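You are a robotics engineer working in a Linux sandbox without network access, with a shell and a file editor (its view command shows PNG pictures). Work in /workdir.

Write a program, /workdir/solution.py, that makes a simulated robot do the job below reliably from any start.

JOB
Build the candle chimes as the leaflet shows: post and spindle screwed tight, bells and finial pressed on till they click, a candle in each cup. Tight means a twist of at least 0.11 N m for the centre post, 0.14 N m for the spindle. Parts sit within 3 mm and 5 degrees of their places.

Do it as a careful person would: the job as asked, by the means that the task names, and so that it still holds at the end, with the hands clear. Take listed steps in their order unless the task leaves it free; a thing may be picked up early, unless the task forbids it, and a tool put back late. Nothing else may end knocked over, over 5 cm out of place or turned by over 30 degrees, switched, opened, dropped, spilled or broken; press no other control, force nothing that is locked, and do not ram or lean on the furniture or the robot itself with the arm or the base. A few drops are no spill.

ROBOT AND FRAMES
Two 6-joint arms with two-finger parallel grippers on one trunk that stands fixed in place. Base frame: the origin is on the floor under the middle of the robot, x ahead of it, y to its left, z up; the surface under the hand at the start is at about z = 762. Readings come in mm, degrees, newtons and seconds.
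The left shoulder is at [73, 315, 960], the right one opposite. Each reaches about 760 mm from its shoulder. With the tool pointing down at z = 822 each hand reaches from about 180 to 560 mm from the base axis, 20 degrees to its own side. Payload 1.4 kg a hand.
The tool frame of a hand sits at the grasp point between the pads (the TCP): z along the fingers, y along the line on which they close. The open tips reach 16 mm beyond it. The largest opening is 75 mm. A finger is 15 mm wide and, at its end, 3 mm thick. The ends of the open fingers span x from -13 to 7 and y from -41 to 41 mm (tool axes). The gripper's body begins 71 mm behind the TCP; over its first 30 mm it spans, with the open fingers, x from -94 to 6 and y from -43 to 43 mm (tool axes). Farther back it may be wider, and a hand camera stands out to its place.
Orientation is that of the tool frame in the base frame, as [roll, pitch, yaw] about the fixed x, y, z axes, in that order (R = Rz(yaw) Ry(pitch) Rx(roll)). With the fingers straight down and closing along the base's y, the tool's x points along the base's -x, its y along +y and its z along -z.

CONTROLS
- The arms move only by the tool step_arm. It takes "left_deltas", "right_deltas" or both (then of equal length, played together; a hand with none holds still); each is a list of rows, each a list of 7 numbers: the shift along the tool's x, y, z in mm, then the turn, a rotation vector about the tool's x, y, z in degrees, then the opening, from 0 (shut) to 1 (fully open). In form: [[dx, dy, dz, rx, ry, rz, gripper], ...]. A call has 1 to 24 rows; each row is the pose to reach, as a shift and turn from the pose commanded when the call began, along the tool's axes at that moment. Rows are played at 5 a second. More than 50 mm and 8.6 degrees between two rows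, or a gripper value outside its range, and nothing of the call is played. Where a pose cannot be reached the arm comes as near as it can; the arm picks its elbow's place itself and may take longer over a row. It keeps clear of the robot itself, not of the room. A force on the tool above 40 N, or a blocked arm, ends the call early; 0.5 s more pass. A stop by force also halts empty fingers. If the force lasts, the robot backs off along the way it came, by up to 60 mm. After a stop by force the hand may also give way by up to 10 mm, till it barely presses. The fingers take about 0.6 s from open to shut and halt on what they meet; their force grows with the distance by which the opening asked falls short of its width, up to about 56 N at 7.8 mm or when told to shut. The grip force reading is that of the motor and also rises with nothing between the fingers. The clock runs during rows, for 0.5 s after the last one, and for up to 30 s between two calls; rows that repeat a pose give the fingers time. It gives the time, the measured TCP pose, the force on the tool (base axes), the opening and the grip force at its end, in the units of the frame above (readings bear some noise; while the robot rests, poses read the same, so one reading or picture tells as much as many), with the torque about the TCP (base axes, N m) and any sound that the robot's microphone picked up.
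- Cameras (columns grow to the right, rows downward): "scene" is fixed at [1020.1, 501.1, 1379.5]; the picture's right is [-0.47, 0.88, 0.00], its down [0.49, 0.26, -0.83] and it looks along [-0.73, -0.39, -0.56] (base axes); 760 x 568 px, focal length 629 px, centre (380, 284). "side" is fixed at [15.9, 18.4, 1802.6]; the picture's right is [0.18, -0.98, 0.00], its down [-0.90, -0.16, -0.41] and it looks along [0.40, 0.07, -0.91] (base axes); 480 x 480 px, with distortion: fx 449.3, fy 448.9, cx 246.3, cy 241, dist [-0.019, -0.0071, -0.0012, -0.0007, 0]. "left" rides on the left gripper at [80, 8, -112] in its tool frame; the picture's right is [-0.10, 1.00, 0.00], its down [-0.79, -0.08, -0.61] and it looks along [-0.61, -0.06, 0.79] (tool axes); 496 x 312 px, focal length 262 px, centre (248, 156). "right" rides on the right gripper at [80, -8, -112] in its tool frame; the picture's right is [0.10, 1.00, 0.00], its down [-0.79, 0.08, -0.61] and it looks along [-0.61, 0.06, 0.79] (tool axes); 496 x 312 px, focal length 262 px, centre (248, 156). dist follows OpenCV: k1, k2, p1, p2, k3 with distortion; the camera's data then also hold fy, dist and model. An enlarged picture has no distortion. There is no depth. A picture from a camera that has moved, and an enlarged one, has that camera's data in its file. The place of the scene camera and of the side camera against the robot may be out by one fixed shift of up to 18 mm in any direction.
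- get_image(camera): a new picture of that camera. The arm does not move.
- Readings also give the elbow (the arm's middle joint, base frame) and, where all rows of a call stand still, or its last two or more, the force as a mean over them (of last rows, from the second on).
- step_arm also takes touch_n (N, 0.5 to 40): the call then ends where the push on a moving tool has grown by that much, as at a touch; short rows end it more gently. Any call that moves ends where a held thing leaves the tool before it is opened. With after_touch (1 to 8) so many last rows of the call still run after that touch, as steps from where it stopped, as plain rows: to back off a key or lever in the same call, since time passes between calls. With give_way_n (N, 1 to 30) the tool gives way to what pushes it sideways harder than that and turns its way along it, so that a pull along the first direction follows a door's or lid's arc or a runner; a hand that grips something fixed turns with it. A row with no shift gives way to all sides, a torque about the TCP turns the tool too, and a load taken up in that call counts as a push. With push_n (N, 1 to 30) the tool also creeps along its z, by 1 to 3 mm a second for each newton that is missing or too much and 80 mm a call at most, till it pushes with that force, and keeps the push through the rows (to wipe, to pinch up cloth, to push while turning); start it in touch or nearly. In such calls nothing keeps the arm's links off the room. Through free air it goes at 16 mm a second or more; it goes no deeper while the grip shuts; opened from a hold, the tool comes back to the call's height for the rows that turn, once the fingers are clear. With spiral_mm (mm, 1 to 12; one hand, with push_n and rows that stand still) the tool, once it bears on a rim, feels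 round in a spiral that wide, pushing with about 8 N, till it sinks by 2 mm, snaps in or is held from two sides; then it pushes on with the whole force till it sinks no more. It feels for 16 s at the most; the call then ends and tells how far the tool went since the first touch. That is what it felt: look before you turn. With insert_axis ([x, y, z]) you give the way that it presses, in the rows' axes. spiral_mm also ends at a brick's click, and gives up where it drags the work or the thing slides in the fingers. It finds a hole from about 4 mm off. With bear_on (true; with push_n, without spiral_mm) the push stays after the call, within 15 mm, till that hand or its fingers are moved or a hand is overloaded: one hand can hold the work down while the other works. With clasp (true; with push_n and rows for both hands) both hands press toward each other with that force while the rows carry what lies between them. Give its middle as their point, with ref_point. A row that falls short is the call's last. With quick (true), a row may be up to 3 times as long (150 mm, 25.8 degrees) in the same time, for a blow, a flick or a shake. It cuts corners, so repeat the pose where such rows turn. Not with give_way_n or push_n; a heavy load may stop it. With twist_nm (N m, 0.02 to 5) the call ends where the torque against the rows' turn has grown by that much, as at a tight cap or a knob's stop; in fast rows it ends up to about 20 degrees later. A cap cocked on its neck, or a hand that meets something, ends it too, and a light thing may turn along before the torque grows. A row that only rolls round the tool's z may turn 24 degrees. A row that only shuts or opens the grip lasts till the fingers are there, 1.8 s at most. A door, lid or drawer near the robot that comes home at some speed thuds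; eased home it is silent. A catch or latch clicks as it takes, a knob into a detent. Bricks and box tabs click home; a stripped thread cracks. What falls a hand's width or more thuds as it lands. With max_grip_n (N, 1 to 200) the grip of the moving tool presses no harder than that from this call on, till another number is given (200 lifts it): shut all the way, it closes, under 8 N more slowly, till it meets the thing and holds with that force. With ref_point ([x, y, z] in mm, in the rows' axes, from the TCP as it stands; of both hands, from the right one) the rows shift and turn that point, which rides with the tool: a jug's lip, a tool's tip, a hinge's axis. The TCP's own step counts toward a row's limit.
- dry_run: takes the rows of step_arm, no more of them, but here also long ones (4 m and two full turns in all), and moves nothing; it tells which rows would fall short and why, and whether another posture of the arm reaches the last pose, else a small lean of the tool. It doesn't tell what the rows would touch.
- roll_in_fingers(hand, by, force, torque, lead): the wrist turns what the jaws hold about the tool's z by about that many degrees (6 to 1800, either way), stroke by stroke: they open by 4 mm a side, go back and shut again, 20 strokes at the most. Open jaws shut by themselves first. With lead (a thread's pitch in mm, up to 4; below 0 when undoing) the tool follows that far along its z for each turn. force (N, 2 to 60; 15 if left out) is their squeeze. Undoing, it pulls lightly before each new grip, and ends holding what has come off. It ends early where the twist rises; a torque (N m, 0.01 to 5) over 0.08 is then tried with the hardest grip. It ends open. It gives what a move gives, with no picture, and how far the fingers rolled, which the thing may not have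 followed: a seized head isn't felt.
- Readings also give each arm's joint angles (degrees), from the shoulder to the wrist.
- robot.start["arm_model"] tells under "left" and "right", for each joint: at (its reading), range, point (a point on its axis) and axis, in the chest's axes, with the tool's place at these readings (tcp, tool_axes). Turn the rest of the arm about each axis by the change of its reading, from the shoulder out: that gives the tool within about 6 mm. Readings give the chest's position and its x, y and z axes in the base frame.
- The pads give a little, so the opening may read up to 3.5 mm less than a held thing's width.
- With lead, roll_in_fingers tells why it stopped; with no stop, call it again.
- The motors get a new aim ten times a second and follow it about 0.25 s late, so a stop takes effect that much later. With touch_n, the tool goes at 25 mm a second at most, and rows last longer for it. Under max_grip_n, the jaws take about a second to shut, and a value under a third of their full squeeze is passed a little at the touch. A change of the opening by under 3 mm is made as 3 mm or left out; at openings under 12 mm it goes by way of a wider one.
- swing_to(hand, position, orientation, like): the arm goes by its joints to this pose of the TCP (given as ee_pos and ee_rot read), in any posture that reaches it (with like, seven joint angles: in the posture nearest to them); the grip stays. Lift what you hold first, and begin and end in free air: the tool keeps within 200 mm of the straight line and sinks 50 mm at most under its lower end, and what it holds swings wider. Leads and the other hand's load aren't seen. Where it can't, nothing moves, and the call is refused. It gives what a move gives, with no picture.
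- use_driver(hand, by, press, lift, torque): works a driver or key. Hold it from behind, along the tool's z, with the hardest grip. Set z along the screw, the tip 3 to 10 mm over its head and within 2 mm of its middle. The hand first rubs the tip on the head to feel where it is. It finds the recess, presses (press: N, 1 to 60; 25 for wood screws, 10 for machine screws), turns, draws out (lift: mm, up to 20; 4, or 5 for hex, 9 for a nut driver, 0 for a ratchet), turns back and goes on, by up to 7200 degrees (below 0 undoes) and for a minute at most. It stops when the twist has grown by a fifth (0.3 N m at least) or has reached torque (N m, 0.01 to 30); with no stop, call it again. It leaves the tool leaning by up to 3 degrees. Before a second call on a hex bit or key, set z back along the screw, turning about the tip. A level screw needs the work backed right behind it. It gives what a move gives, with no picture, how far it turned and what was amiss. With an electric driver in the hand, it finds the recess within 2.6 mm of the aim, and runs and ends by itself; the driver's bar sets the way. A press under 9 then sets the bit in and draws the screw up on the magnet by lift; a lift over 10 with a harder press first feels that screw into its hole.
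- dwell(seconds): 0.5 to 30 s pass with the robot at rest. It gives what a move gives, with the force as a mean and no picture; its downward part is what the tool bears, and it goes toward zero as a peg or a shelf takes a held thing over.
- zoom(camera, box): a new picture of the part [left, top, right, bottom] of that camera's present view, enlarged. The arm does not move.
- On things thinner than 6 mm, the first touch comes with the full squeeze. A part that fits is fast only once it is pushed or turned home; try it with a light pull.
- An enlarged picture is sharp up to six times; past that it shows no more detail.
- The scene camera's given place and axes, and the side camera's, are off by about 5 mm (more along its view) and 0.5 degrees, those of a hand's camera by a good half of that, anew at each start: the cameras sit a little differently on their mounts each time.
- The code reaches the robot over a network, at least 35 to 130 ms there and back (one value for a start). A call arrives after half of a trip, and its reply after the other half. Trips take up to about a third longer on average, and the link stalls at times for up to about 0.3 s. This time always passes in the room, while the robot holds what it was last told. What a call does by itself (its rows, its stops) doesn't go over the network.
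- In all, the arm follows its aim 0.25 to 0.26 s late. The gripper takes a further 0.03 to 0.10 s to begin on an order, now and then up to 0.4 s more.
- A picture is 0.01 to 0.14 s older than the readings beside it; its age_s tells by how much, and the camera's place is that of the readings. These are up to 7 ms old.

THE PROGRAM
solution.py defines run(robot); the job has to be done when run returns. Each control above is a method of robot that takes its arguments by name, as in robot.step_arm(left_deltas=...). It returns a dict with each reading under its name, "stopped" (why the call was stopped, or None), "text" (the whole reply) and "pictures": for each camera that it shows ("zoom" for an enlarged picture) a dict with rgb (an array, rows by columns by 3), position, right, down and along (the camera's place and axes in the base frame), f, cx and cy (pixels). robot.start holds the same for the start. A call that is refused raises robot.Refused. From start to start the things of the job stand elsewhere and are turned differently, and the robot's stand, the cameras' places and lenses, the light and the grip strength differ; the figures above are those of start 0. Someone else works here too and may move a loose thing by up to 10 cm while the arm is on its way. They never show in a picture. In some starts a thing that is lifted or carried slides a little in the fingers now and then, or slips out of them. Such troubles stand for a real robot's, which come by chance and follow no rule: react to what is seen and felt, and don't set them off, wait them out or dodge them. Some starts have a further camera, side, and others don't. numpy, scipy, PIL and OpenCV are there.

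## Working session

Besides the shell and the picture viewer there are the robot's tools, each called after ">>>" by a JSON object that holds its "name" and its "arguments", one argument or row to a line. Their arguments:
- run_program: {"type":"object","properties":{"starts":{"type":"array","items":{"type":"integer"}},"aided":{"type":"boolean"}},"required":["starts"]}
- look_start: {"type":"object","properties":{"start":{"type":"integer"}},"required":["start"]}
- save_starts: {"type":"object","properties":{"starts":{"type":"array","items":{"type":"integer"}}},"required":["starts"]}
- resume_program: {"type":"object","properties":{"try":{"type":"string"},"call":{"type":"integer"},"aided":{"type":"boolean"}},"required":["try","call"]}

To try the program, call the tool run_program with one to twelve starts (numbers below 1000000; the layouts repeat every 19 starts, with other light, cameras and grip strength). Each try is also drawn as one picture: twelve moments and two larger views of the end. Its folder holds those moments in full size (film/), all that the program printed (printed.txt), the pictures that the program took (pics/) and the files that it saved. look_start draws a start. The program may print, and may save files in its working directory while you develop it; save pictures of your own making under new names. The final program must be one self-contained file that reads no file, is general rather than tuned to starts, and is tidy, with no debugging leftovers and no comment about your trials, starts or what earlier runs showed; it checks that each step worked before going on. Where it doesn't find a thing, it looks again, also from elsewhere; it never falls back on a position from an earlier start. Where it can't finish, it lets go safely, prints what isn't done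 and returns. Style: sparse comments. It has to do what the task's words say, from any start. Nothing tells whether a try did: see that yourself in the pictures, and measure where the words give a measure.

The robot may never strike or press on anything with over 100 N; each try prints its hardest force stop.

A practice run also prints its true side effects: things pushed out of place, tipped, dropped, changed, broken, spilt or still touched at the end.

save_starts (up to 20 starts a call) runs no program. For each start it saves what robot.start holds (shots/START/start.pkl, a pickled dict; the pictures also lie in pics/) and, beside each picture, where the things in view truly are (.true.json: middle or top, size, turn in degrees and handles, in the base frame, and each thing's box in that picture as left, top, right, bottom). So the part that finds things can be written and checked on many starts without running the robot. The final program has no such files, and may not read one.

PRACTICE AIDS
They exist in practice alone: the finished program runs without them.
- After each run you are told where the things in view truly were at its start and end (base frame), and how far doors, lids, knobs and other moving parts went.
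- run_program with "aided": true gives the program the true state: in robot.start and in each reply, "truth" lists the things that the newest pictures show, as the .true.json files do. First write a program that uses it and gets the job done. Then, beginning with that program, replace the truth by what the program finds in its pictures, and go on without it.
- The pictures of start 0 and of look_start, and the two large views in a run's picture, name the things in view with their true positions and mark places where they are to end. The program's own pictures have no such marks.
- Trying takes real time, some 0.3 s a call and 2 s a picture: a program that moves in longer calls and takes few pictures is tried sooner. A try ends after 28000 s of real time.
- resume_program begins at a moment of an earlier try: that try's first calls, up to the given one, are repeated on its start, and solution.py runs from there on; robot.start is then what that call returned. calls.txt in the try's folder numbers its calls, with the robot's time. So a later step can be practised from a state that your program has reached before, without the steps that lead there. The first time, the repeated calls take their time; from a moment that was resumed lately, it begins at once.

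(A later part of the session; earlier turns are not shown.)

View /workdir/runs/002_start0/pics/001_zoom.png

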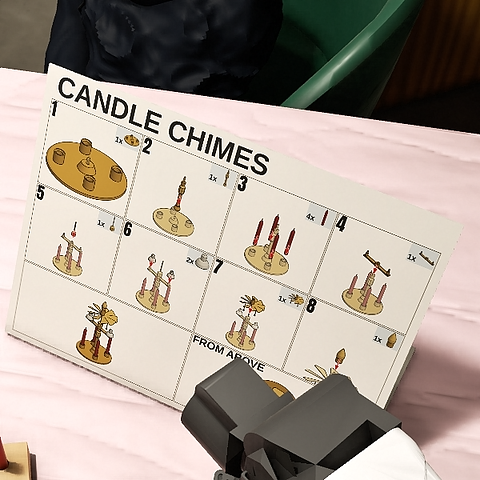

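View /workdir/runs/002_start0/pics/002_zoom.png

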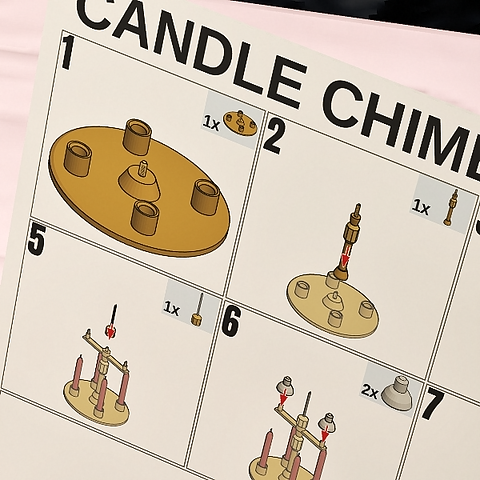

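View /workdir/runs/002_start0/pics/003_zoom.png

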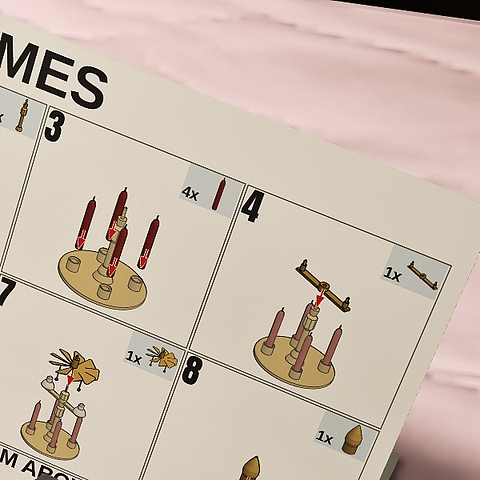

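View /workdir/runs/002_start0/pics/004_zoom.png

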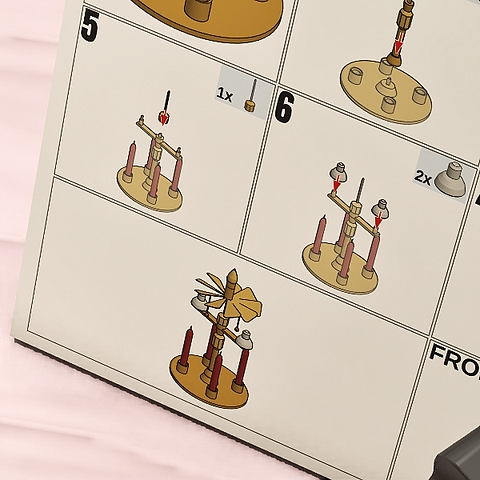

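View /workdir/runs/002_start0/pics/006_zoom.png

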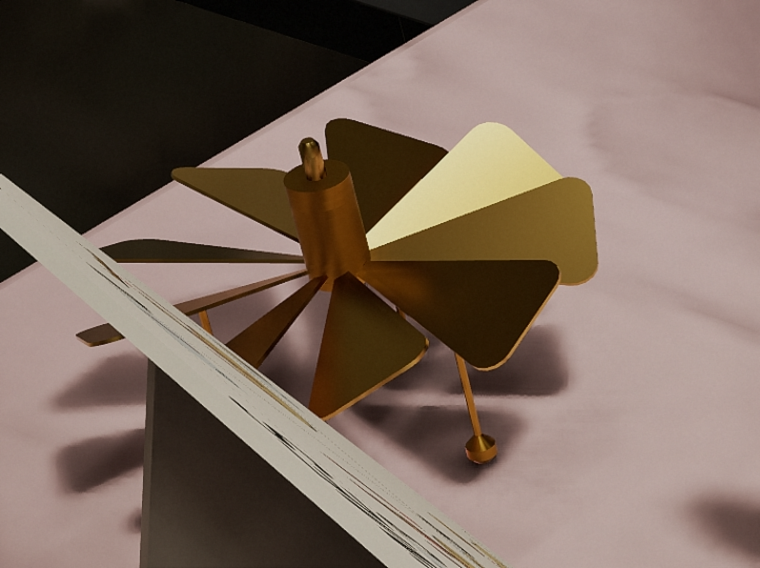

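View /workdir/runs/002_start0/pics/007_zoom.png

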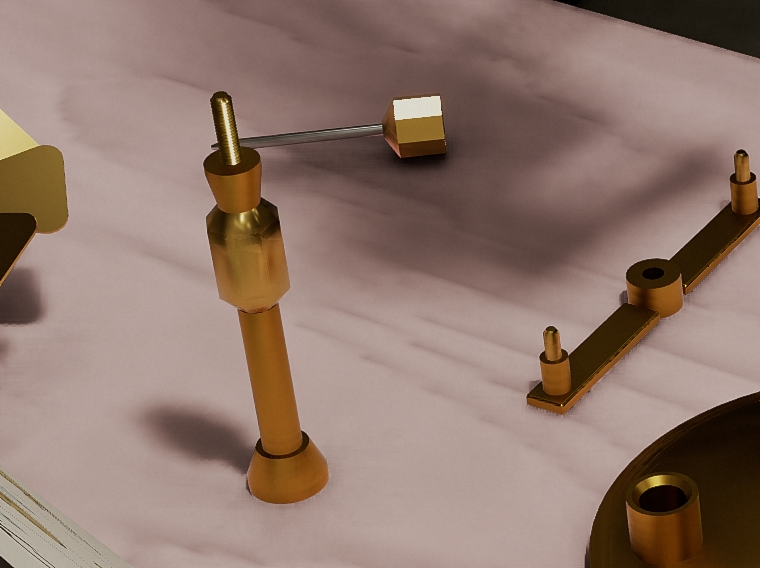

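View /workdir/runs/002_start0/pics/008_zoom.png

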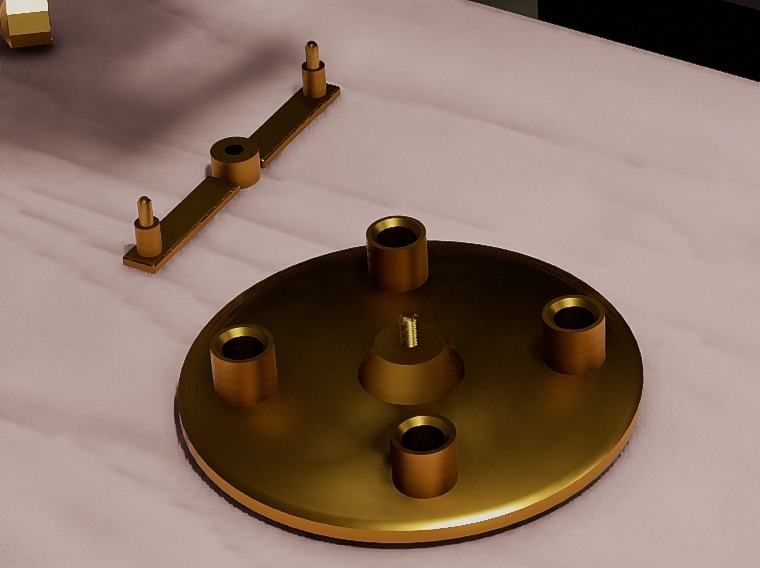

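View /workdir/runs/002_start0/pics/010_zoom.png

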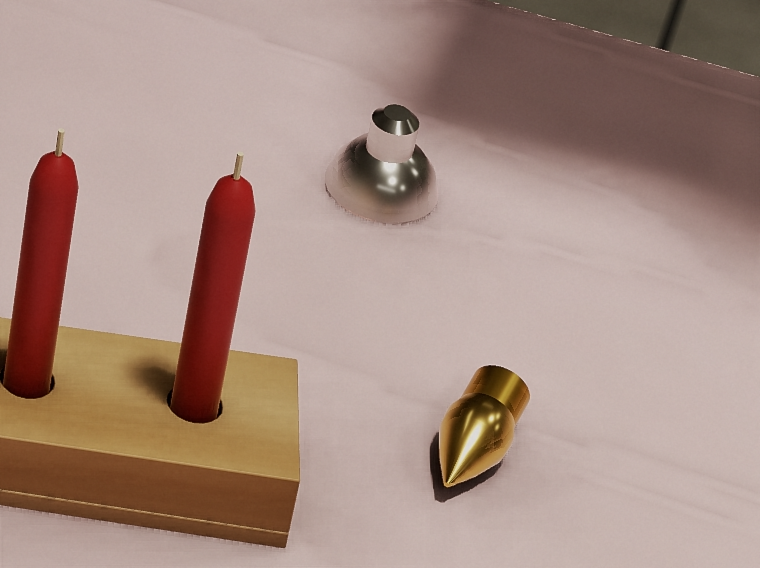

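View /workdir/runs/002_start0/film.png

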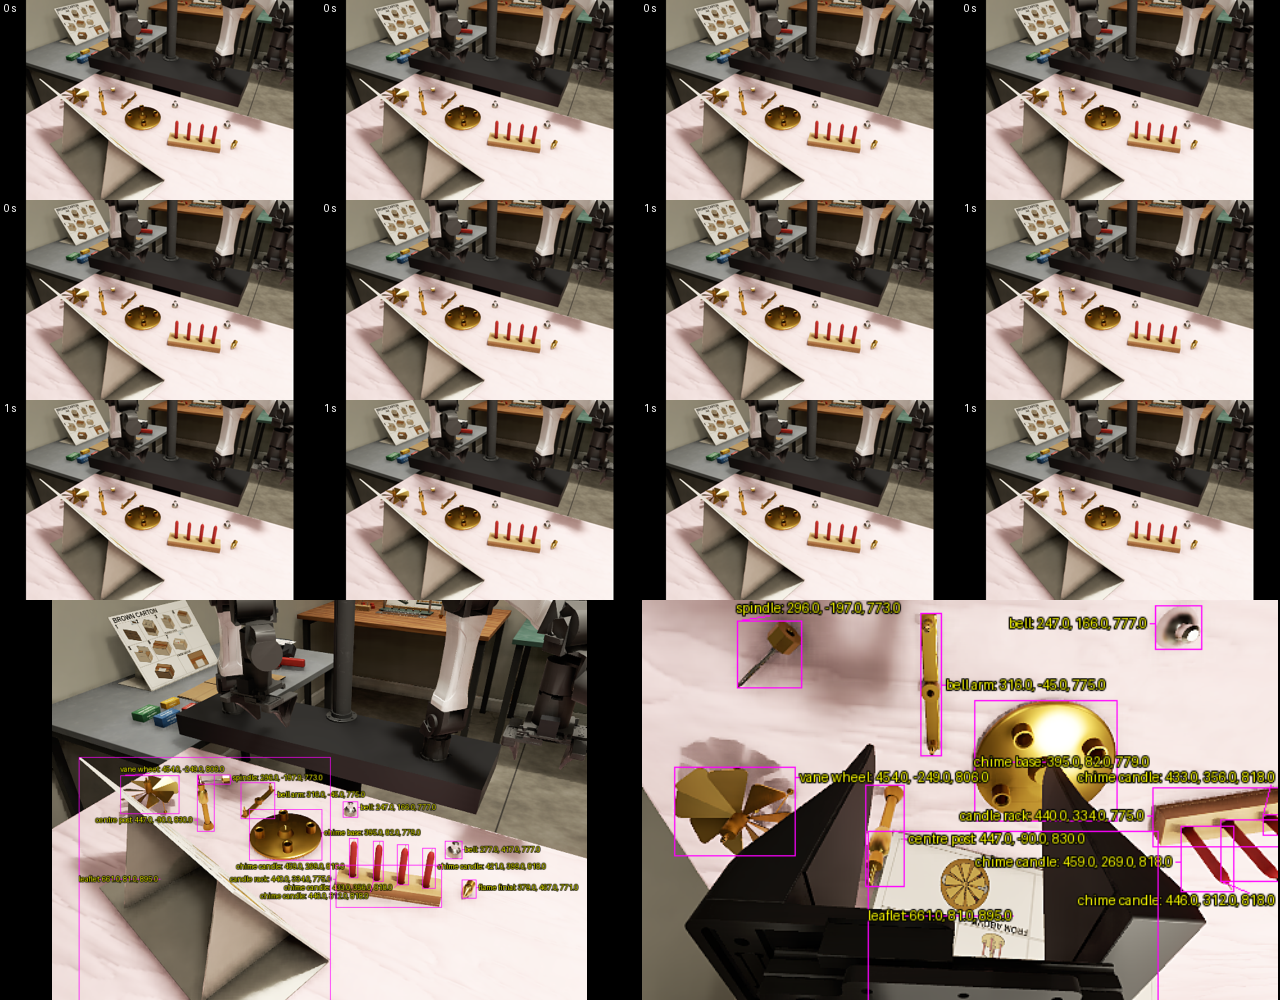

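```bash
cd /workdir; cat shots/0/pics/000_scene.true.json | head -c 1500; echo; python3 - <<'E'
import pickle, json, numpy as np, cv2
ims=[]
for s in range(19):
    st=pickle.load(open(f'shots/{s}/start.pkl','rb'))
    T={}
    print('---',s, list(st['pictures']), st['left_ee_pos'], st['right_ee_pos'], st['chest position'], np.round(st['pictures']['scene']['position']), st['pictures']['scene']['f'], st['pictures']['scene']['rgb'].shape, np.round(st['pictures']['side']['position']) if 'side' in st['pictures'] else None)
    t=json.load(open(f'shots/{s}/pics/000_scene.true.json'))
    t=t if isinstance(t,list) else t.get('things',t)
    for o in t:
        print('   ',o['name'],o['centre'],o['size'],o['yaw'],o['tilt'],o['foot_top_z'])
    ims.append(st['pictures']['scene']['rgb'])
for k in range(0,19,4):
    g=ims[k:k+4]
    while len(g)<4: g.append(np.zeros_like(ims[0]))
    g=[cv2.resize(x,(760,568)) for x in g]
    cv2.imwrite(f'/tmp/sc{k//4}.png',np.vstack([np.hstack(g[:2]),np.hstack(g[2:])])[...,::-1])
E
```

```text
{"time_s": 0.0, "things": [{"name": "chime base", "centre": [395.0, 82.0, 779.0], "size": [156.0, 156.0, 34.0], "yaw": 172.0, "tilt": 0, "foot_top_z": [762.0, 796.0], "box": [280, 297, 383, 369]}, {"name": "chime candle", "centre": [421.0, 399.0, 818.0], "size": [13.0, 13.0, 100.0], "yaw": -74.0, "tilt": 0, "foot_top_z": [768.0, 868.0], "box": [526, 352, 544, 409]}, {"name": "chime candle", "centre": [433.0, 356.0, 818.0], "size": [13.0, 13.0, 100.0], "yaw": -74.0, "tilt": 0, "foot_top_z": [768.0, 868.0], "box": [490, 347, 506, 404]}, {"name": "chime candle", "centre": [446.0, 312.0, 818.0], "size": [13.0, 13.0, 100.0], "yaw": -74.0, "tilt": 0, "foot_top_z": [768.0, 868.0], "box": [456, 342, 470, 399]}, {"name": "chime candle", "centre": [459.0, 269.0, 818.0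], "size": [13.0, 13.0, 100.0], "yaw": -74.0, "tilt": 0, "foot_top_z": [768.0, 868.0], "box": [422, 338, 434, 394]}, {"name": "bell arm", "centre": [316.0, -45.0, 775.0], "size": [132.0, 18.0, 26.0], "yaw": 3.0, "tilt": 0, "foot_top_z": [762.0, 788.0], "box": [268, 259, 316, 310]}, {"name": "vane wheel", "centre": [454.0, -249.0, 806.0], "size": [128.0, 130.0, 88.0], "yaw": 93.0, "tilt": 0, "foot_top_z": [762.0, 850.0], "box": [97, 249, 180, 303]}, {"name": "centre post", "centre": [447.0, -90.0, 830.0], "size": [24.0, 24.0, 137.0], "yaw": -113.0, "tilt": 0, "foot_top_z": [762.0, 899.0], "box": [206, 248, 230, 328]}, {"name": "spindle", "centre": [296.0, -197.0, 773.0], "size": [22.0, 22.0, 80.0], "yaw": -92.0, "tilt": 90,
--- 0 ['scene', 'right', 'left', 'side'] [199.2, 518.3, 979.8] [272.2, -17.3, 979.6] [-0.0, -0.0, 960.1] [1020.  501. 1380.] 629.0 (568, 760, 3) [  16.   18. 1803.]
    chime base [395.0, 82.0, 779.0] [156.0, 156.0, 34.0] 172.0 0 [762.0, 796.0]
    chime candle [421.0, 399.0, 818.0] [13.0, 13.0, 100.0] -74.0 0 [768.0, 868.0]
    chime candle [433.0, 356.0, 818.0] [13.0, 13.0, 100.0] -74.0 0 [768.0, 868.0]
    chime candle [446.0, 312.0, 818.0] [13.0, 13.0, 100.0] -74.0 0 [768.0, 868.0]
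    chime candle [459.0, 269.0, 818.0] [13.0, 13.0, 100.0] -74.0 0 [768.0, 868.0]
    bell arm [316.0, -45.0, 775.0] [132.0, 18.0, 26.0] 3.0 0 [762.0, 788.0]
    vane wheel [454.0, -249.0, 806.0] [128.0, 130.0, 88.0] 93.0 0 [762.0, 850.0]
    centre post [447.0, -90.0, 830.0] [24.0, 24.0, 137.0] -113.0 0 [762.0, 899.0]
    spindle [296.0, -197.0, 773.0] [22.0, 22.0, 80.0] -92.0 90 [762.0, 784.0]
    bell [277.0, 417.0, 777.0] [34.0, 34.0, 30.0] 88.0 0 [762.0, 792.0]
    bell [247.0, 166.0, 777.0] [34.0, 34.0, 30.0] 32.0 0 [762.0, 792.0]
    flame finial [379.0, 467.0, 771.0] [19.0, 19.0, 41.0] -7.0 95 [760.0, 782.0]
    candle rack [440.0, 334.0, 775.0] [190.0, 47.0, 26.0] -74.0 0 [762.0, 788.0]
    leaflet [661.0, 81.0, 895.0] [420.0, 193.0, 265.0] -107.0 0 [762.0, 1027.0]
--- 1 ['scene', 'right', 'left', 'side'] [262.1, 465.6, 978.0] [298.4, -152.3, 1007.4] [-0.0, 0.0, 960.0] [ 570.  567. 1670.] 523.6 (568, 760, 3) [-155.  307. 2141.]
    chime base [400.0, 21.0, 779.0] [156.0, 156.0, 34.0] -92.0 0 [762.0, 796.0]
    chime candle [501.0, 319.0, 818.0] [13.0, 13.0, 100.0] -92.0 0 [768.0, 868.0]
    chime candle [499.0, 274.0, 818.0] [13.0, 13.0, 100.0] -92.0 0 [768.0, 868.0]
    chime candle [497.0, 229.0, 818.0] [13.0, 13.0, 100.0] -92.0 0 [768.0, 868.0]
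    chime candle [496.0, 184.0, 818.0] [13.0, 13.0, 100.0] -92.0 0 [768.0, 868.0]
    bell arm [357.0, -153.0, 775.0] [132.0, 18.0, 26.0] -18.0 0 [762.0, 788.0]
    vane wheel [446.0, -345.0, 806.0] [128.0, 130.0, 88.0] -31.0 0 [762.0, 850.0]
    centre post [493.0, -93.0, 830.0] [24.0, 24.0, 137.0] -87.0 0 [762.0, 899.0]
    spindle [227.0, -21.0, 773.0] [22.0, 22.0, 80.0] 29.0 90 [762.0, 784.0]
    bell [219.0, 76.0, 777.0] [34.0, 34.0, 30.0] 162.0 0 [762.0, 792.0]
    bell [413.0, 172.0, 777.0] [34.0, 34.0, 30.0] 134.0 0 [762.0, 792.0]
    flame finial [545.0, 387.0, 771.0] [19.0, 19.0, 41.0] 54.0 95 [760.0, 782.0]
    candle rack [498.0, 252.0, 775.0] [190.0, 47.0, 26.0] -92.0 0 [762.0, 788.0]
    flapjack [523.0, 694.0, 779.0] [30.0, 29.0, 27.0] -170.0 0 [766.0, 793.0]
    leaflet [679.0, 35.0, 895.0] [420.0, 193.0, 265.0] -86.0 0 [762.0, 1027.0]
--- 2 ['scene', 'right', 'left', 'side'] [317.3, 233.9, 1015.4] [270.2, -46.4, 978.4] [0.1, 0.1, 960.0] [ 842.  -85. 1632.] 692.5 (568, 760, 3) [  97. -740. 1202.]
    chime base [311.0, 26.0, 779.0] [156.0, 156.0, 34.0] -85.0 0 [762.0, 796.0]
    chime candle [291.0, 319.0, 818.0] [13.0, 13.0, 100.0] -87.0 0 [768.0, 868.0]
    chime candle [293.0, 274.0, 818.0] [13.0, 13.0, 100.0] -87.0 0 [768.0, 868.0]
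    chime candle [295.0, 229.0, 818.0] [13.0, 13.0, 100.0] -87.0 0 [768.0, 868.0]
    chime candle [297.0, 184.0, 818.0] [13.0, 13.0, 100.0] -87.0 0 [768.0, 868.0]
    bell arm [202.0, -203.0, 775.0] [132.0, 18.0, 26.0] -83.0 0 [762.0, 788.0]
    vane wheel [384.0, -224.0, 806.0] [128.0, 130.0, 88.0] 112.0 0 [762.0, 850.0]
    centre post [336.0, -90.0, 830.0] [24.0, 24.0, 137.0] -105.0 0 [762.0, 899.0]
    spindle [463.0, -3.0, 773.0] [22.0, 22.0, 80.0] -142.0 90 [762.0, 784.0]
    bell [361.0, 393.0, 777.0] [34.0, 34.0, 30.0] -21.0 0 [762.0, 792.0]
    bell [486.0, 495.0, 777.0] [34.0, 34.0, 30.0] -176.0 0 [762.0, 792.0]
    flame finial [272.0, 396.0, 771.0] [19.0, 19.0, 41.0] 22.0 95 [760.0, 782.0]
    candle rack [294.0, 251.0, 775.0] [190.0, 47.0, 26.0] -87.0 0 [762.0, 788.0]
    leaflet [620.0, 14.0, 895.0] [420.0, 193.0, 265.0] -85.0 0 [762.0, 1027.0]
--- 3 ['scene', 'right', 'left', 'side'] [207.4, 506.1, 1008.0] [271.1, -41.4, 979.6] [-0.1, 0.0, 960.0] [ 981.  263. 1551.] 692.8 (568, 760, 3) [ 316. -758. 1216.]
    chime base [348.0, 30.0, 779.0] [156.0, 156.0, 34.0] -79.0 0 [762.0, 796.0]
    chime candle [375.0, 436.0, 818.0] [13.0, 13.0, 100.0] -87.0 0 [768.0, 868.0]
    chime candle [378.0, 391.0, 818.0] [13.0, 13.0, 100.0] -87.0 0 [768.0, 868.0]
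    chime candle [380.0, 346.0, 818.0] [13.0, 13.0, 100.0] -87.0 0 [768.0, 868.0]
    chime candle [383.0, 301.0, 818.0] [13.0, 13.0, 100.0] -87.0 0 [768.0, 868.0]
    bell arm [198.0, -165.0, 775.0] [132.0, 18.0, 26.0] -104.0 0 [762.0, 788.0]
    vane wheel [316.0, -227.0, 806.0] [128.0, 130.0, 88.0] -100.0 0 [762.0, 850.0]
    centre post [345.0, -113.0, 830.0] [24.0, 24.0, 137.0] -64.0 0 [762.0, 899.0]
    spindle [340.0, 198.0, 773.0] [22.0, 22.0, 80.0] 75.0 90 [762.0, 784.0]
    bell [558.0, 354.0, 777.0] [34.0, 34.0, 30.0] -163.0 0 [762.0, 792.0]
    bell [290.0, 421.0, 777.0] [34.0, 34.0, 30.0] 144.0 0 [762.0, 792.0]
    flame finial [246.0, 209.0, 771.0] [19.0, 19.0, 41.0] -2.0 95 [760.0, 782.0]
    candle rack [379.0, 369.0, 775.0] [190.0, 47.0, 26.0] -87.0 0 [762.0, 788.0]
    leaflet [607.0, 50.0, 895.0] [420.0, 193.0, 265.0] -77.0 0 [762.0, 1027.0]
    flapjack [473.0, 794.0, 779.0] [30.0, 29.0, 27.0] -171.0 0 [766.0, 793.0]
--- 4 ['scene', 'right', 'left', 'side'] [243.6, 484.9, 1018.0] [311.2, -120.7, 979.2] [-0.1, 0.0, 959.9] [ 900.  574. 1402.] 601.4 (568, 760, 3) [ 190. -832. 1165.]
    chime base [303.0, 36.0, 779.0] [156.0, 156.0, 34.0] -99.0 0 [762.0, 796.0]
    chime candle [453.0, 273.0, 818.0] [13.0, 13.0, 100.0] -90.0 0 [768.0, 868.0]
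    chime candle [453.0, 228.0, 818.0] [13.0, 13.0, 100.0] -90.0 0 [768.0, 868.0]
    chime candle [453.0, 183.0, 818.0] [13.0, 13.0, 100.0] -90.0 0 [768.0, 868.0]
    chime candle [453.0, 138.0, 818.0] [13.0, 13.0, 100.0] -90.0 0 [768.0, 868.0]
    bell arm [268.0, -178.0, 775.0] [132.0, 18.0, 26.0] 147.0 0 [762.0, 788.0]
    vane wheel [273.0, -310.0, 806.0] [128.0, 130.0, 88.0] -86.0 0 [762.0, 850.0]
    centre post [490.0, -121.0, 830.0] [24.0, 24.0, 137.0] -93.0 0 [762.0, 899.0]
    spindle [458.0, -40.0, 773.0] [22.0, 22.0, 80.0] 125.0 90 [762.0, 784.0]
    bell [363.0, 233.0, 777.0] [34.0, 34.0, 30.0] -156.0 0 [762.0, 792.0]
    bell [482.0, 64.0, 777.0] [34.0, 34.0, 30.0] -26.0 0 [762.0, 792.0]
    flame finial [239.0, 181.0, 771.0] [19.0, 19.0, 41.0] 54.0 95 [760.0, 782.0]
    leaflet [646.0, -168.0, 895.0] [420.0, 193.0, 265.0] -83.0 0 [762.0, 1027.0]
    candle rack [453.0, 206.0, 775.0] [190.0, 47.0, 26.0] -90.0 0 [762.0, 788.0]
--- 5 ['scene', 'right', 'left', 'side'] [233.3, 496.8, 978.7] [283.9, -426.8, 977.8] [0.0, -0.1, 960.1] [ 568.  607. 1644.] 552.4 (568, 760, 3) [  91.  -76. 1804.]
    chime base [403.0, 50.0, 779.0] [156.0, 156.0, 34.0] 25.0 0 [762.0, 796.0]
    chime candle [479.0, 355.0, 818.0] [13.0, 13.0, 100.0] -89.0 0 [768.0, 868.0]
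    chime candle [480.0, 310.0, 818.0] [13.0, 13.0, 100.0] -89.0 0 [768.0, 868.0]
    chime candle [481.0, 265.0, 818.0] [13.0, 13.0, 100.0] -89.0 0 [768.0, 868.0]
    chime candle [482.0, 220.0, 818.0] [13.0, 13.0, 100.0] -89.0 0 [768.0, 868.0]
    bell arm [382.0, -106.0, 775.0] [132.0, 18.0, 26.0] -17.0 0 [762.0, 788.0]
    vane wheel [401.0, -260.0, 806.0] [128.0, 130.0, 88.0] -66.0 0 [762.0, 850.0]
    centre post [522.0, -109.0, 830.0] [24.0, 24.0, 137.0] -97.0 0 [762.0, 899.0]
    spindle [567.0, -155.0, 773.0] [22.0, 22.0, 80.0] 154.0 90 [762.0, 784.0]
    bell [393.0, 235.0, 777.0] [34.0, 34.0, 30.0] 107.0 0 [762.0, 792.0]
    bell [374.0, 465.0, 777.0] [34.0, 34.0, 30.0] 50.0 0 [762.0, 792.0]
    flame finial [595.0, 325.0, 771.0] [19.0, 19.0, 41.0] 84.0 95 [760.0, 782.0]
    travel candle [70.0, -570.0, 758.0] [55.0, 55.0, 37.0] -168.0 0 [740.0, 777.0]
    candle rack [480.0, 287.0, 775.0] [190.0, 47.0, 26.0] -89.0 0 [762.0, 788.0]
    tea light box [80.0, -670.0, 757.0] [82.0, 42.0, 34.0] 178.0 0 [740.0, 774.0]
    votive box [-35.0, -570.0, 761.0] [48.0, 48.0, 42.0] 176.0 0 [740.0, 782.0]
--- 6 ['scene', 'right', 'left', 'side'] [267.2, 283.0, 979.9] [272.5, 14.6, 978.1] [-0.0, -0.1, 960.2] [ -61.  991. 1588.] 780.3 (568, 760, 3) [ 630.  155. 2080.]
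    chime base [362.0, 102.0, 779.0] [156.0, 156.0, 34.0] -32.0 0 [762.0, 796.0]
    chime candle [488.0, 429.0, 818.0] [13.0, 13.0, 100.0] -74.0 0 [768.0, 868.0]
    chime candle [501.0, 386.0, 818.0] [13.0, 13.0, 100.0] -74.0 0 [768.0, 868.0]
    chime candle [514.0, 342.0, 818.0] [13.0, 13.0, 100.0] -74.0 0 [768.0, 868.0]
    chime candle [526.0, 299.0, 818.0] [13.0, 13.0, 100.0] -74.0 0 [768.0, 868.0]
    bell arm [310.0, -207.0, 775.0] [132.0, 18.0, 26.0] -85.0 0 [762.0, 788.0]
    vane wheel [446.0, -169.0, 806.0] [128.0, 130.0, 88.0] -82.0 0 [762.0, 850.0]
    centre post [418.0, -45.0, 830.0] [24.0, 24.0, 137.0] -114.0 0 [762.0, 899.0]
    spindle [281.0, -82.0, 773.0] [22.0, 22.0, 80.0] -9.0 90 [762.0, 784.0]
    bell [286.0, 350.0, 777.0] [34.0, 34.0, 30.0] -62.0 0 [762.0, 792.0]
    bell [349.0, 395.0, 777.0] [34.0, 34.0, 30.0] -99.0 0 [762.0, 792.0]
    flame finial [339.0, 269.0, 771.0] [19.0, 19.0, 41.0] 139.0 95 [760.0, 782.0]
    candle rack [507.0, 364.0, 775.0] [190.0, 47.0, 26.0] -74.0 0 [762.0, 788.0]
    leaflet [696.0, 115.0, 895.0] [420.0, 193.0, 265.0] -85.0 0 [762.0, 1027.0]
--- 7 ['scene', 'right', 'left', 'side'] [256.4, 471.3, 978.2] [317.2, -103.1, 978.9] [-0.0, -0.1, 960.0] [ 755.  413. 1677.] 694.3 (568, 760, 3) [ 200.  -61. 1822.]
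    chime base [383.0, -45.0, 779.0] [156.0, 156.0, 34.0] -5.0 0 [762.0, 796.0]
    chime candle [577.0, 272.0, 818.0] [13.0, 13.0, 100.0] -91.0 0 [768.0, 868.0]
    chime candle [576.0, 227.0, 818.0] [13.0, 13.0, 100.0] -91.0 0 [768.0, 868.0]
    chime candle [575.0, 182.0, 818.0] [13.0, 13.0, 100.0] -91.0 0 [768.0, 868.0]
    chime candle [575.0, 137.0, 818.0] [13.0, 13.0, 100.0] -91.0 0 [768.0, 868.0]
    bell arm [546.0, -56.0, 775.0] [132.0, 18.0, 26.0] -110.0 0 [762.0, 788.0]
    vane wheel [461.0, -310.0, 806.0] [128.0, 130.0, 88.0] -136.0 0 [762.0, 850.0]
    centre post [500.0, -190.0, 830.0] [24.0, 24.0, 137.0] -93.0 0 [762.0, 899.0]
    spindle [333.0, -175.0, 773.0] [22.0, 22.0, 80.0] -52.0 90 [762.0, 784.0]
    bell [451.0, 284.0, 777.0] [34.0, 34.0, 30.0] 46.0 0 [762.0, 792.0]
    bell [387.0, 134.0, 777.0] [34.0, 34.0, 30.0] 99.0 0 [762.0, 792.0]
    flame finial [391.0, 305.0, 771.0] [19.0, 19.0, 41.0] 49.0 95 [760.0, 782.0]
    leaflet [730.0, -131.0, 895.0] [420.0, 193.0, 265.0] -84.0 0 [762.0, 1027.0]
    flapjack [573.0, 694.0, 779.0] [30.0, 29.0, 27.0] -170.0 0 [766.0, 793.0]
--- 8 ['scene', 'right', 'left', 'side'] [306.1, 249.0, 1033.0] [267.8, -4.7, 979.2] [-0.0, -0.1, 960.0] [ 986.  504. 1368.] 642.4 (568, 760, 3) [-580. 1735. 1980.]
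    chime base [414.0, 86.0, 779.0] [156.0, 156.0, 34.0] 144.0 0 [762.0, 796.0]
    chime candle [461.0, 418.0, 818.0] [13.0, 13.0, 100.0] -76.0 0 [768.0, 868.0]
    chime candle [472.0, 374.0, 818.0] [13.0, 13.0, 100.0] -76.0 0 [768.0, 868.0]
    chime candle [483.0, 331.0, 818.0] [13.0, 13.0, 100.0] -76.0 0 [768.0, 868.0]
    chime candle [494.0, 287.0, 818.0] [13.0, 13.0, 100.0] -76.0 0 [768.0, 868.0]
    bell arm [287.0, -198.0, 775.0] [132.0, 18.0, 26.0] 67.0 0 [762.0, 788.0]
    vane wheel [463.0, -157.0, 806.0] [128.0, 130.0, 88.0] -167.0 0 [762.0, 850.0]
    centre post [308.0, -66.0, 830.0] [24.0, 24.0, 137.0] -105.0 0 [762.0, 899.0]
    spindle [248.0, -1.0, 773.0] [22.0, 22.0, 80.0] -127.0 90 [762.0, 784.0]
    bell [351.0, 501.0, 777.0] [34.0, 34.0, 30.0] -30.0 0 [762.0, 792.0]
    bell [363.0, 233.0, 777.0] [34.0, 34.0, 30.0] -151.0 0 [762.0, 792.0]
    flame finial [245.0, 478.0, 771.0] [19.0, 19.0, 41.0] -137.0 95 [760.0, 782.0]
    candle rack [478.0, 353.0, 775.0] [190.0, 47.0, 26.0] -76.0 0 [762.0, 788.0]
    leaflet [657.0, 82.0, 895.0] [420.0, 193.0, 265.0] -89.0 0 [762.0, 1027.0]
--- 9 ['scene', 'right', 'left', 'side'] [252.8, 473.9, 977.1] [268.4, -452.0, 977.5] [-0.0, 0.1, 959.8] [  35.  432. 1670.] 550.3 (568, 760, 3) [  13. -317. 2105.]
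    chime base [392.0, -30.0, 779.0] [156.0, 156.0, 34.0] -99.0 0 [762.0, 796.0]
    chime candle [509.0, 389.0, 818.0] [13.0, 13.0, 100.0] -66.0 0 [768.0, 868.0]
    chime candle [528.0, 347.0, 818.0] [13.0, 13.0, 100.0] -66.0 0 [768.0, 868.0]
    chime candle [546.0, 306.0, 818.0] [13.0, 13.0, 100.0] -66.0 0 [768.0, 868.0]
    chime candle [564.0, 265.0, 818.0] [13.0, 13.0, 100.0] -66.0 0 [768.0, 868.0]
    bell arm [335.0, -175.0, 775.0] [132.0, 18.0, 26.0] -9.0 0 [762.0, 788.0]
    vane wheel [454.0, -296.0, 806.0] [128.0, 130.0, 88.0] 175.0 0 [762.0, 850.0]
    centre post [546.0, -92.0, 830.0] [24.0, 24.0, 137.0] -97.0 0 [762.0, 899.0]
    spindle [533.0, 21.0, 773.0] [22.0, 22.0, 80.0] -103.0 90 [762.0, 784.0]
    bell [400.0, 160.0, 777.0] [34.0, 34.0, 30.0] 112.0 0 [762.0, 792.0]
    bell [403.0, 225.0, 777.0] [34.0, 34.0, 30.0] -118.0 0 [762.0, 792.0]
    flame finial [293.0, 402.0, 771.0] [19.0, 19.0, 41.0] 110.0 95 [760.0, 782.0]
    tea light box [80.0, -670.0, 757.0] [82.0, 42.0, 34.0] 178.0 0 [740.0, 774.0]
    candle rack [537.0, 327.0, 775.0] [190.0, 47.0, 26.0] -66.0 0 [762.0, 788.0]
    votive box [-35.0, -570.0, 761.0] [48.0, 48.0, 42.0] 176.0 0 [740.0, 782.0]
    matchbox [-35.0, -670.0, 749.0] [58.0, 38.0, 18.0] -174.0 0 [740.0, 758.0]
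--- 10 ['scene', 'right', 'left', 'side'] [295.4, 156.6, 979.2] [318.0, -108.6, 979.6] [-0.0, 0.2, 960.2] [ 822. -510. 1452.] 635.7 (568, 760, 3) [ 232. -873. 1082.]
    chime base [434.0, 12.0, 779.0] [156.0, 156.0, 34.0] 19.0 0 [762.0, 796.0]
    chime candle [423.0, 290.0, 818.0] [13.0, 13.0, 100.0] -88.0 0 [768.0, 868.0]
    chime candle [425.0, 245.0, 818.0] [13.0, 13.0, 100.0] -88.0 0 [768.0, 868.0]
    chime candle [427.0, 200.0, 818.0] [13.0, 13.0, 100.0] -88.0 0 [768.0, 868.0]
    chime candle [428.0, 155.0, 818.0] [13.0, 13.0, 100.0] -88.0 0 [768.0, 868.0]
    bell arm [323.0, -198.0, 775.0] [132.0, 18.0, 26.0] -4.0 0 [762.0, 788.0]
    vane wheel [307.0, -314.0, 806.0] [128.0, 130.0, 88.0] -70.0 0 [762.0, 850.0]
    centre post [424.0, -171.0, 830.0] [24.0, 24.0, 137.0] -127.0 0 [762.0, 899.0]
    spindle [236.0, -98.0, 773.0] [22.0, 22.0, 80.0] -73.0 90 [762.0, 784.0]
    bell [320.0, 193.0, 777.0] [34.0, 34.0, 30.0] 92.0 0 [762.0, 792.0]
    bell [212.0, 130.0, 777.0] [34.0, 34.0, 30.0] 55.0 0 [762.0, 792.0]
    flame finial [574.0, 193.0, 771.0] [19.0, 19.0, 41.0] 141.0 95 [760.0, 782.0]
    candle rack [426.0, 223.0, 775.0] [190.0, 47.0, 26.0] -88.0 0 [762.0, 788.0]
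    leaflet [696.0, -108.0, 895.0] [420.0, 193.0, 265.0] -84.0 0 [762.0, 1027.0]
--- 11 ['scene', 'right', 'left', 'side'] [327.0, 223.0, 1007.7] [271.2, -28.9, 1005.6] [0.0, -0.0, 959.8] [ 933.   18. 1536.] 678.7 (568, 760, 3) [ 267. -654. 1535.]
    chime base [303.0, 69.0, 779.0] [156.0, 156.0, 34.0] 87.0 0 [762.0, 796.0]
    chime candle [380.0, 358.0, 818.0] [13.0, 13.0, 100.0] -90.0 0 [768.0, 868.0]
    chime candle [380.0, 313.0, 818.0] [13.0, 13.0, 100.0] -90.0 0 [768.0, 868.0]
    chime candle [380.0, 268.0, 818.0] [13.0, 13.0, 100.0] -90.0 0 [768.0, 868.0]
    chime candle [380.0, 223.0, 818.0] [13.0, 13.0, 100.0] -90.0 0 [768.0, 868.0]
    bell arm [202.0, -241.0, 775.0] [132.0, 18.0, 26.0] -100.0 0 [762.0, 788.0]
    vane wheel [335.0, -252.0, 806.0] [128.0, 130.0, 88.0] 162.0 0 [762.0, 850.0]
    centre post [269.0, -97.0, 830.0] [24.0, 24.0, 137.0] -62.0 0 [762.0, 899.0]
    spindle [176.0, -49.0, 773.0] [22.0, 22.0, 80.0] -147.0 90 [762.0, 784.0]
    bell [232.0, 199.0, 777.0] [34.0, 34.0, 30.0] -149.0 0 [762.0, 792.0]
    bell [219.0, 347.0, 777.0] [34.0, 34.0, 30.0] -105.0 0 [762.0, 792.0]
    flame finial [453.0, 270.0, 771.0] [19.0, 19.0, 41.0] 84.0 95 [760.0, 782.0]
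    candle rack [380.0, 290.0, 775.0] [190.0, 47.0, 26.0] -90.0 0 [762.0, 788.0]
    leaflet [585.0, -163.0, 895.0] [420.0, 193.0, 265.0] -73.0 0 [762.0, 1027.0]
--- 12 ['scene', 'right', 'left', 'side'] [259.3, 469.8, 979.0] [255.7, -94.8, 1029.1] [-0.1, 0.1, 960.1] [-368. -800. 1535.] 780.3 (568, 760, 3) [ 445.  181. 1815.]
    chime base [415.0, -23.0, 779.0] [156.0, 156.0, 34.0] 168.0 0 [762.0, 796.0]
    chime candle [448.0, 330.0, 818.0] [13.0, 13.0, 100.0] -112.0 0 [768.0, 868.0]
    chime candle [430.0, 288.0, 818.0] [13.0, 13.0, 100.0] -112.0 0 [768.0, 868.0]
    chime candle [413.0, 247.0, 818.0] [13.0, 13.0, 100.0] -112.0 0 [768.0, 868.0]
    chime candle [396.0, 205.0, 818.0] [13.0, 13.0, 100.0] -112.0 0 [768.0, 868.0]
    bell arm [295.0, -145.0, 775.0] [132.0, 18.0, 26.0] -90.0 0 [762.0, 788.0]
    vane wheel [318.0, -309.0, 806.0] [128.0, 130.0, 88.0] -8.0 0 [762.0, 850.0]
    centre post [520.0, -188.0, 830.0] [24.0, 24.0, 137.0] -91.0 0 [762.0, 899.0]
    spindle [473.0, -301.0, 773.0] [22.0, 22.0, 80.0] 60.0 90 [762.0, 784.0]
    bell [316.0, 157.0, 777.0] [34.0, 34.0, 30.0] -70.0 0 [762.0, 792.0]
    bell [558.0, 181.0, 777.0] [34.0, 34.0, 30.0] 99.0 0 [762.0, 792.0]
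    flame finial [226.0, 365.0, 771.0] [19.0, 19.0, 41.0] -52.0 95 [760.0, 782.0]
    candle rack [422.0, 268.0, 775.0] [190.0, 47.0, 26.0] -112.0 0 [762.0, 788.0]
    flapjack [523.0, 694.0, 779.0] [30.0, 29.0, 27.0] -171.0 0 [766.0, 793.0]
    flapjack [556.0, 700.0, 779.0] [30.0, 29.0, 27.0] -171.0 0 [766.0, 793.0]
    leaflet [669.0, -126.0, 895.0] [420.0, 193.0, 265.0] -86.0 0 [762.0, 1027.0]
--- 13 ['scene', 'right', 'left', 'side'] [246.6, 479.4, 979.6] [255.6, -92.3, 1020.0] [0.0, -0.0, 959.8] [ 389.  626. 1665.] 493.2 (568, 760, 3) [  92.  -14. 1813.]
    chime base [417.0, 8.0, 779.0] [156.0, 156.0, 34.0] 165.0 0 [762.0, 796.0]
    chime candle [438.0, 322.0, 818.0] [13.0, 13.0, 100.0] -92.0 0 [768.0, 868.0]
    chime candle [436.0, 277.0, 818.0] [13.0, 13.0, 100.0] -92.0 0 [768.0, 868.0]
    chime candle [435.0, 232.0, 818.0] [13.0, 13.0, 100.0] -92.0 0 [768.0, 868.0]
    chime candle [434.0, 187.0, 818.0] [13.0, 13.0, 100.0] -92.0 0 [768.0, 868.0]
    bell arm [274.0, -20.0, 775.0] [132.0, 18.0, 26.0] -78.0 0 [762.0, 788.0]
    vane wheel [440.0, -292.0, 806.0] [128.0, 130.0, 88.0] 64.0 0 [762.0, 850.0]
    centre post [405.0, -139.0, 830.0] [24.0, 24.0, 137.0] -101.0 0 [762.0, 899.0]
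    spindle [284.0, -240.0, 773.0] [22.0, 22.0, 80.0] 168.0 90 [762.0, 784.0]
    bell [343.0, 207.0, 777.0] [34.0, 34.0, 30.0] -141.0 0 [762.0, 792.0]
    bell [556.0, 233.0, 777.0] [34.0, 34.0, 30.0] 60.0 0 [762.0, 792.0]
    flame finial [406.0, 495.0, 771.0] [19.0, 19.0, 41.0] -165.0 95 [760.0, 782.0]
    candle rack [436.0, 255.0, 775.0] [190.0, 47.0, 26.0] -92.0 0 [762.0, 788.0]
    flapjack [523.0, 744.0, 779.0] [30.0, 29.0, 27.0] -170.0 0 [766.0, 793.0]
--- 14 ['scene', 'right', 'left', 'side'] [248.0, 476.9, 977.4] [303.5, -134.2, 981.6] [-0.1, -0.1, 960.0] [ -48. -533. 1952.] 780.3 (568, 760, 3) [ 168.  212. 1786.]
    chime base [404.0, 9.0, 779.0] [156.0, 156.0, 34.0] 29.0 0 [762.0, 796.0]
    chime candle [521.0, 317.0, 818.0] [13.0, 13.0, 100.0] -66.0 0 [768.0, 868.0]
    chime candle [539.0, 275.0, 818.0] [13.0, 13.0, 100.0] -66.0 0 [768.0, 868.0]
    chime candle [557.0, 234.0, 818.0] [13.0, 13.0, 100.0] -66.0 0 [768.0, 868.0]
    chime candle [575.0, 193.0, 818.0] [13.0, 13.0, 100.0] -66.0 0 [768.0, 868.0]
    bell arm [310.0, -171.0, 775.0] [132.0, 18.0, 26.0] -174.0 0 [762.0, 788.0]
    vane wheel [377.0, -323.0, 806.0] [128.0, 130.0, 88.0] 99.0 0 [762.0, 850.0]
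    centre post [558.0, -111.0, 830.0] [24.0, 24.0, 137.0] -92.0 0 [762.0, 899.0]
    spindle [469.0, -170.0, 773.0] [22.0, 22.0, 80.0] 58.0 90 [762.0, 784.0]
    bell [418.0, 220.0, 777.0] [34.0, 34.0, 30.0] -60.0 0 [762.0, 792.0]
    bell [327.0, 365.0, 777.0] [34.0, 34.0, 30.0] -115.0 0 [762.0, 792.0]
    flame finial [292.0, 265.0, 771.0] [19.0, 19.0, 41.0] -129.0 95 [760.0, 782.0]
    candle rack [548.0, 255.0, 775.0] [190.0, 47.0, 26.0] -66.0 0 [762.0, 788.0]
    flapjack [573.0, 694.0, 779.0] [30.0, 29.0, 27.0] -171.0 0 [766.0, 793.0]
    leaflet [730.0, -147.0, 895.0] [420.0, 193.0, 265.0] -96.0 0 [762.0, 1027.0]
--- 15 ['scene', 'right', 'left', 'side'] [253.0, 476.4, 977.2] [265.5, -67.8, 979.1] [0.1, -0.1, 959.9] [1024.  354. 1427.] 610.6 (568, 760, 3) [ 143.  136. 1786.]
    chime base [374.0, 3.0, 779.0] [156.0, 156.0, 34.0] 41.0 0 [762.0, 796.0]
    chime candle [502.0, 298.0, 818.0] [13.0, 13.0, 100.0] -82.0 0 [768.0, 868.0]
    chime candle [509.0, 253.0, 818.0] [13.0, 13.0, 100.0] -82.0 0 [768.0, 868.0]
    chime candle [515.0, 209.0, 818.0] [13.0, 13.0, 100.0] -82.0 0 [768.0, 868.0]
    chime candle [521.0, 164.0, 818.0] [13.0, 13.0, 100.0] -82.0 0 [768.0, 868.0]
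    bell arm [298.0, -298.0, 775.0] [132.0, 18.0, 26.0] 126.0 0 [762.0, 788.0]
    vane wheel [480.0, -266.0, 806.0] [128.0, 130.0, 88.0] 88.0 0 [762.0, 850.0]
    centre post [430.0, -143.0, 830.0] [24.0, 24.0, 137.0] -100.0 0 [762.0, 899.0]
    spindle [354.0, -182.0, 773.0] [22.0, 22.0, 80.0] -105.0 90 [762.0, 784.0]
    bell [428.0, 172.0, 777.0] [34.0, 34.0, 30.0] 40.0 0 [762.0, 792.0]
    bell [300.0, 229.0, 777.0] [34.0, 34.0, 30.0] -55.0 0 [762.0, 792.0]
    flame finial [364.0, 232.0, 771.0] [19.0, 19.0, 41.0] 68.0 95 [760.0, 782.0]
    candle rack [512.0, 231.0, 775.0] [190.0, 47.0, 26.0] -82.0 0 [762.0, 788.0]
    leaflet [682.0, -144.0, 895.0] [420.0, 193.0, 265.0] -95.0 0 [762.0, 1027.0]
--- 16 ['scene', 'right', 'left', 'side'] [231.7, 494.9, 978.0] [264.9, -71.5, 979.3] [-0.1, 0.0, 960.1] [ 947.  181. 1584.] 698.3 (568, 760, 3) [  15.   22. 2139.]
    chime base [455.0, 27.0, 779.0] [156.0, 156.0, 34.0] 92.0 0 [762.0, 796.0]
    chime candle [491.0, 434.0, 818.0] [13.0, 13.0, 100.0] -75.0 0 [768.0, 868.0]
    chime candle [502.0, 391.0, 818.0] [13.0, 13.0, 100.0] -75.0 0 [768.0, 868.0]
    chime candle [513.0, 347.0, 818.0] [13.0, 13.0, 100.0] -75.0 0 [768.0, 868.0]
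    chime candle [525.0, 304.0, 818.0] [13.0, 13.0, 100.0] -75.0 0 [768.0, 868.0]
    bell arm [302.0, -181.0, 775.0] [132.0, 18.0, 26.0] 71.0 0 [762.0, 788.0]
    vane wheel [461.0, -255.0, 806.0] [128.0, 130.0, 88.0] 177.0 0 [762.0, 850.0]
    centre post [513.0, -132.0, 830.0] [24.0, 24.0, 137.0] -88.0 0 [762.0, 899.0]
    spindle [349.0, 166.0, 773.0] [22.0, 22.0, 80.0] -138.0 90 [762.0, 784.0]
    bell [262.0, 211.0, 777.0] [34.0, 34.0, 30.0] -38.0 0 [762.0, 792.0]
    bell [419.0, 404.0, 777.0] [34.0, 34.0, 30.0] -142.0 0 [762.0, 792.0]
    flame finial [475.0, 210.0, 771.0] [19.0, 19.0, 41.0] -68.0 95 [760.0, 782.0]
    candle rack [508.0, 369.0, 775.0] [190.0, 47.0, 26.0] -75.0 0 [762.0, 788.0]
--- 17 ['scene', 'right', 'left', 'side'] [303.4, 252.5, 979.1] [290.1, -417.3, 976.5] [-0.1, 0.1, 960.0] [-118. -317. 1602.] 780.3 (568, 760, 3) [  22.  314. 2094.]
    chime base [499.0, 72.0, 779.0] [156.0, 156.0, 34.0] -167.0 0 [762.0, 796.0]
    chime candle [633.0, 403.0, 818.0] [13.0, 13.0, 100.0] -113.0 0 [768.0, 868.0]
    chime candle [616.0, 362.0, 818.0] [13.0, 13.0, 100.0] -113.0 0 [768.0, 868.0]
    chime candle [598.0, 320.0, 818.0] [13.0, 13.0, 100.0] -113.0 0 [768.0, 868.0]
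    chime candle [581.0, 279.0, 818.0] [13.0, 13.0, 100.0] -113.0 0 [768.0, 868.0]
    bell arm [318.0, -89.0, 775.0] [132.0, 18.0, 26.0] -92.0 0 [762.0, 788.0]
    vane wheel [459.0, -231.0, 806.0] [128.0, 130.0, 88.0] -15.0 0 [762.0, 850.0]
    centre post [534.0, -68.0, 830.0] [24.0, 24.0, 137.0] -108.0 0 [762.0, 899.0]
    spindle [433.0, -88.0, 773.0] [22.0, 22.0, 80.0] 125.0 90 [762.0, 784.0]
    bell [333.0, 282.0, 777.0] [34.0, 34.0, 30.0] -17.0 0 [762.0, 792.0]
    bell [339.0, 162.0, 777.0] [34.0, 34.0, 30.0] -90.0 0 [762.0, 792.0]
    flame finial [390.0, 419.0, 771.0] [19.0, 19.0, 41.0] -171.0 95 [760.0, 782.0]
    candle rack [607.0, 341.0, 775.0] [190.0, 47.0, 26.0] -113.0 0 [762.0, 788.0]
--- 18 ['scene', 'right', 'left', 'side'] [225.6, 504.2, 979.3] [272.1, -38.6, 979.8] [0.1, 0.0, 960.0] [1240.  503. 1638.] 780.3 (568, 760, 3) [  91.  318. 2102.]
    chime base [408.0, 61.0, 779.0] [156.0, 156.0, 34.0] -100.0 0 [762.0, 796.0]
    chime candle [381.0, 377.0, 818.0] [13.0, 13.0, 100.0] -80.0 0 [768.0, 868.0]
    chime candle [389.0, 333.0, 818.0] [13.0, 13.0, 100.0] -80.0 0 [768.0, 868.0]
    chime candle [397.0, 289.0, 818.0] [13.0, 13.0, 100.0] -80.0 0 [768.0, 868.0]
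    chime candle [405.0, 244.0, 818.0] [13.0, 13.0, 100.0] -80.0 0 [768.0, 868.0]
    bell arm [219.0, -39.0, 775.0] [132.0, 18.0, 26.0] 95.0 0 [762.0, 788.0]
    vane wheel [308.0, -259.0, 806.0] [128.0, 130.0, 88.0] -175.0 0 [762.0, 850.0]
    centre post [443.0, -109.0, 830.0] [24.0, 24.0, 137.0] -83.0 0 [762.0, 899.0]
    spindle [345.0, -127.0, 773.0] [22.0, 22.0, 80.0] -151.0 90 [762.0, 784.0]
    bell [599.0, 282.0, 777.0] [34.0, 34.0, 30.0] -113.0 0 [762.0, 792.0]
    bell [260.0, 189.0, 777.0] [34.0, 34.0, 30.0] -51.0 0 [762.0, 792.0]
    flame finial [271.0, 122.0, 771.0] [19.0, 19.0, 41.0] 100.0 95 [760.0, 782.0]
    candle rack [393.0, 311.0, 775.0] [190.0, 47.0, 26.0] -80.0 0 [762.0, 788.0]
    leaflet [689.0, -27.0, 895.0] [420.0, 193.0, 265.0] -103.0 0 [762.0, 1027.0]
```

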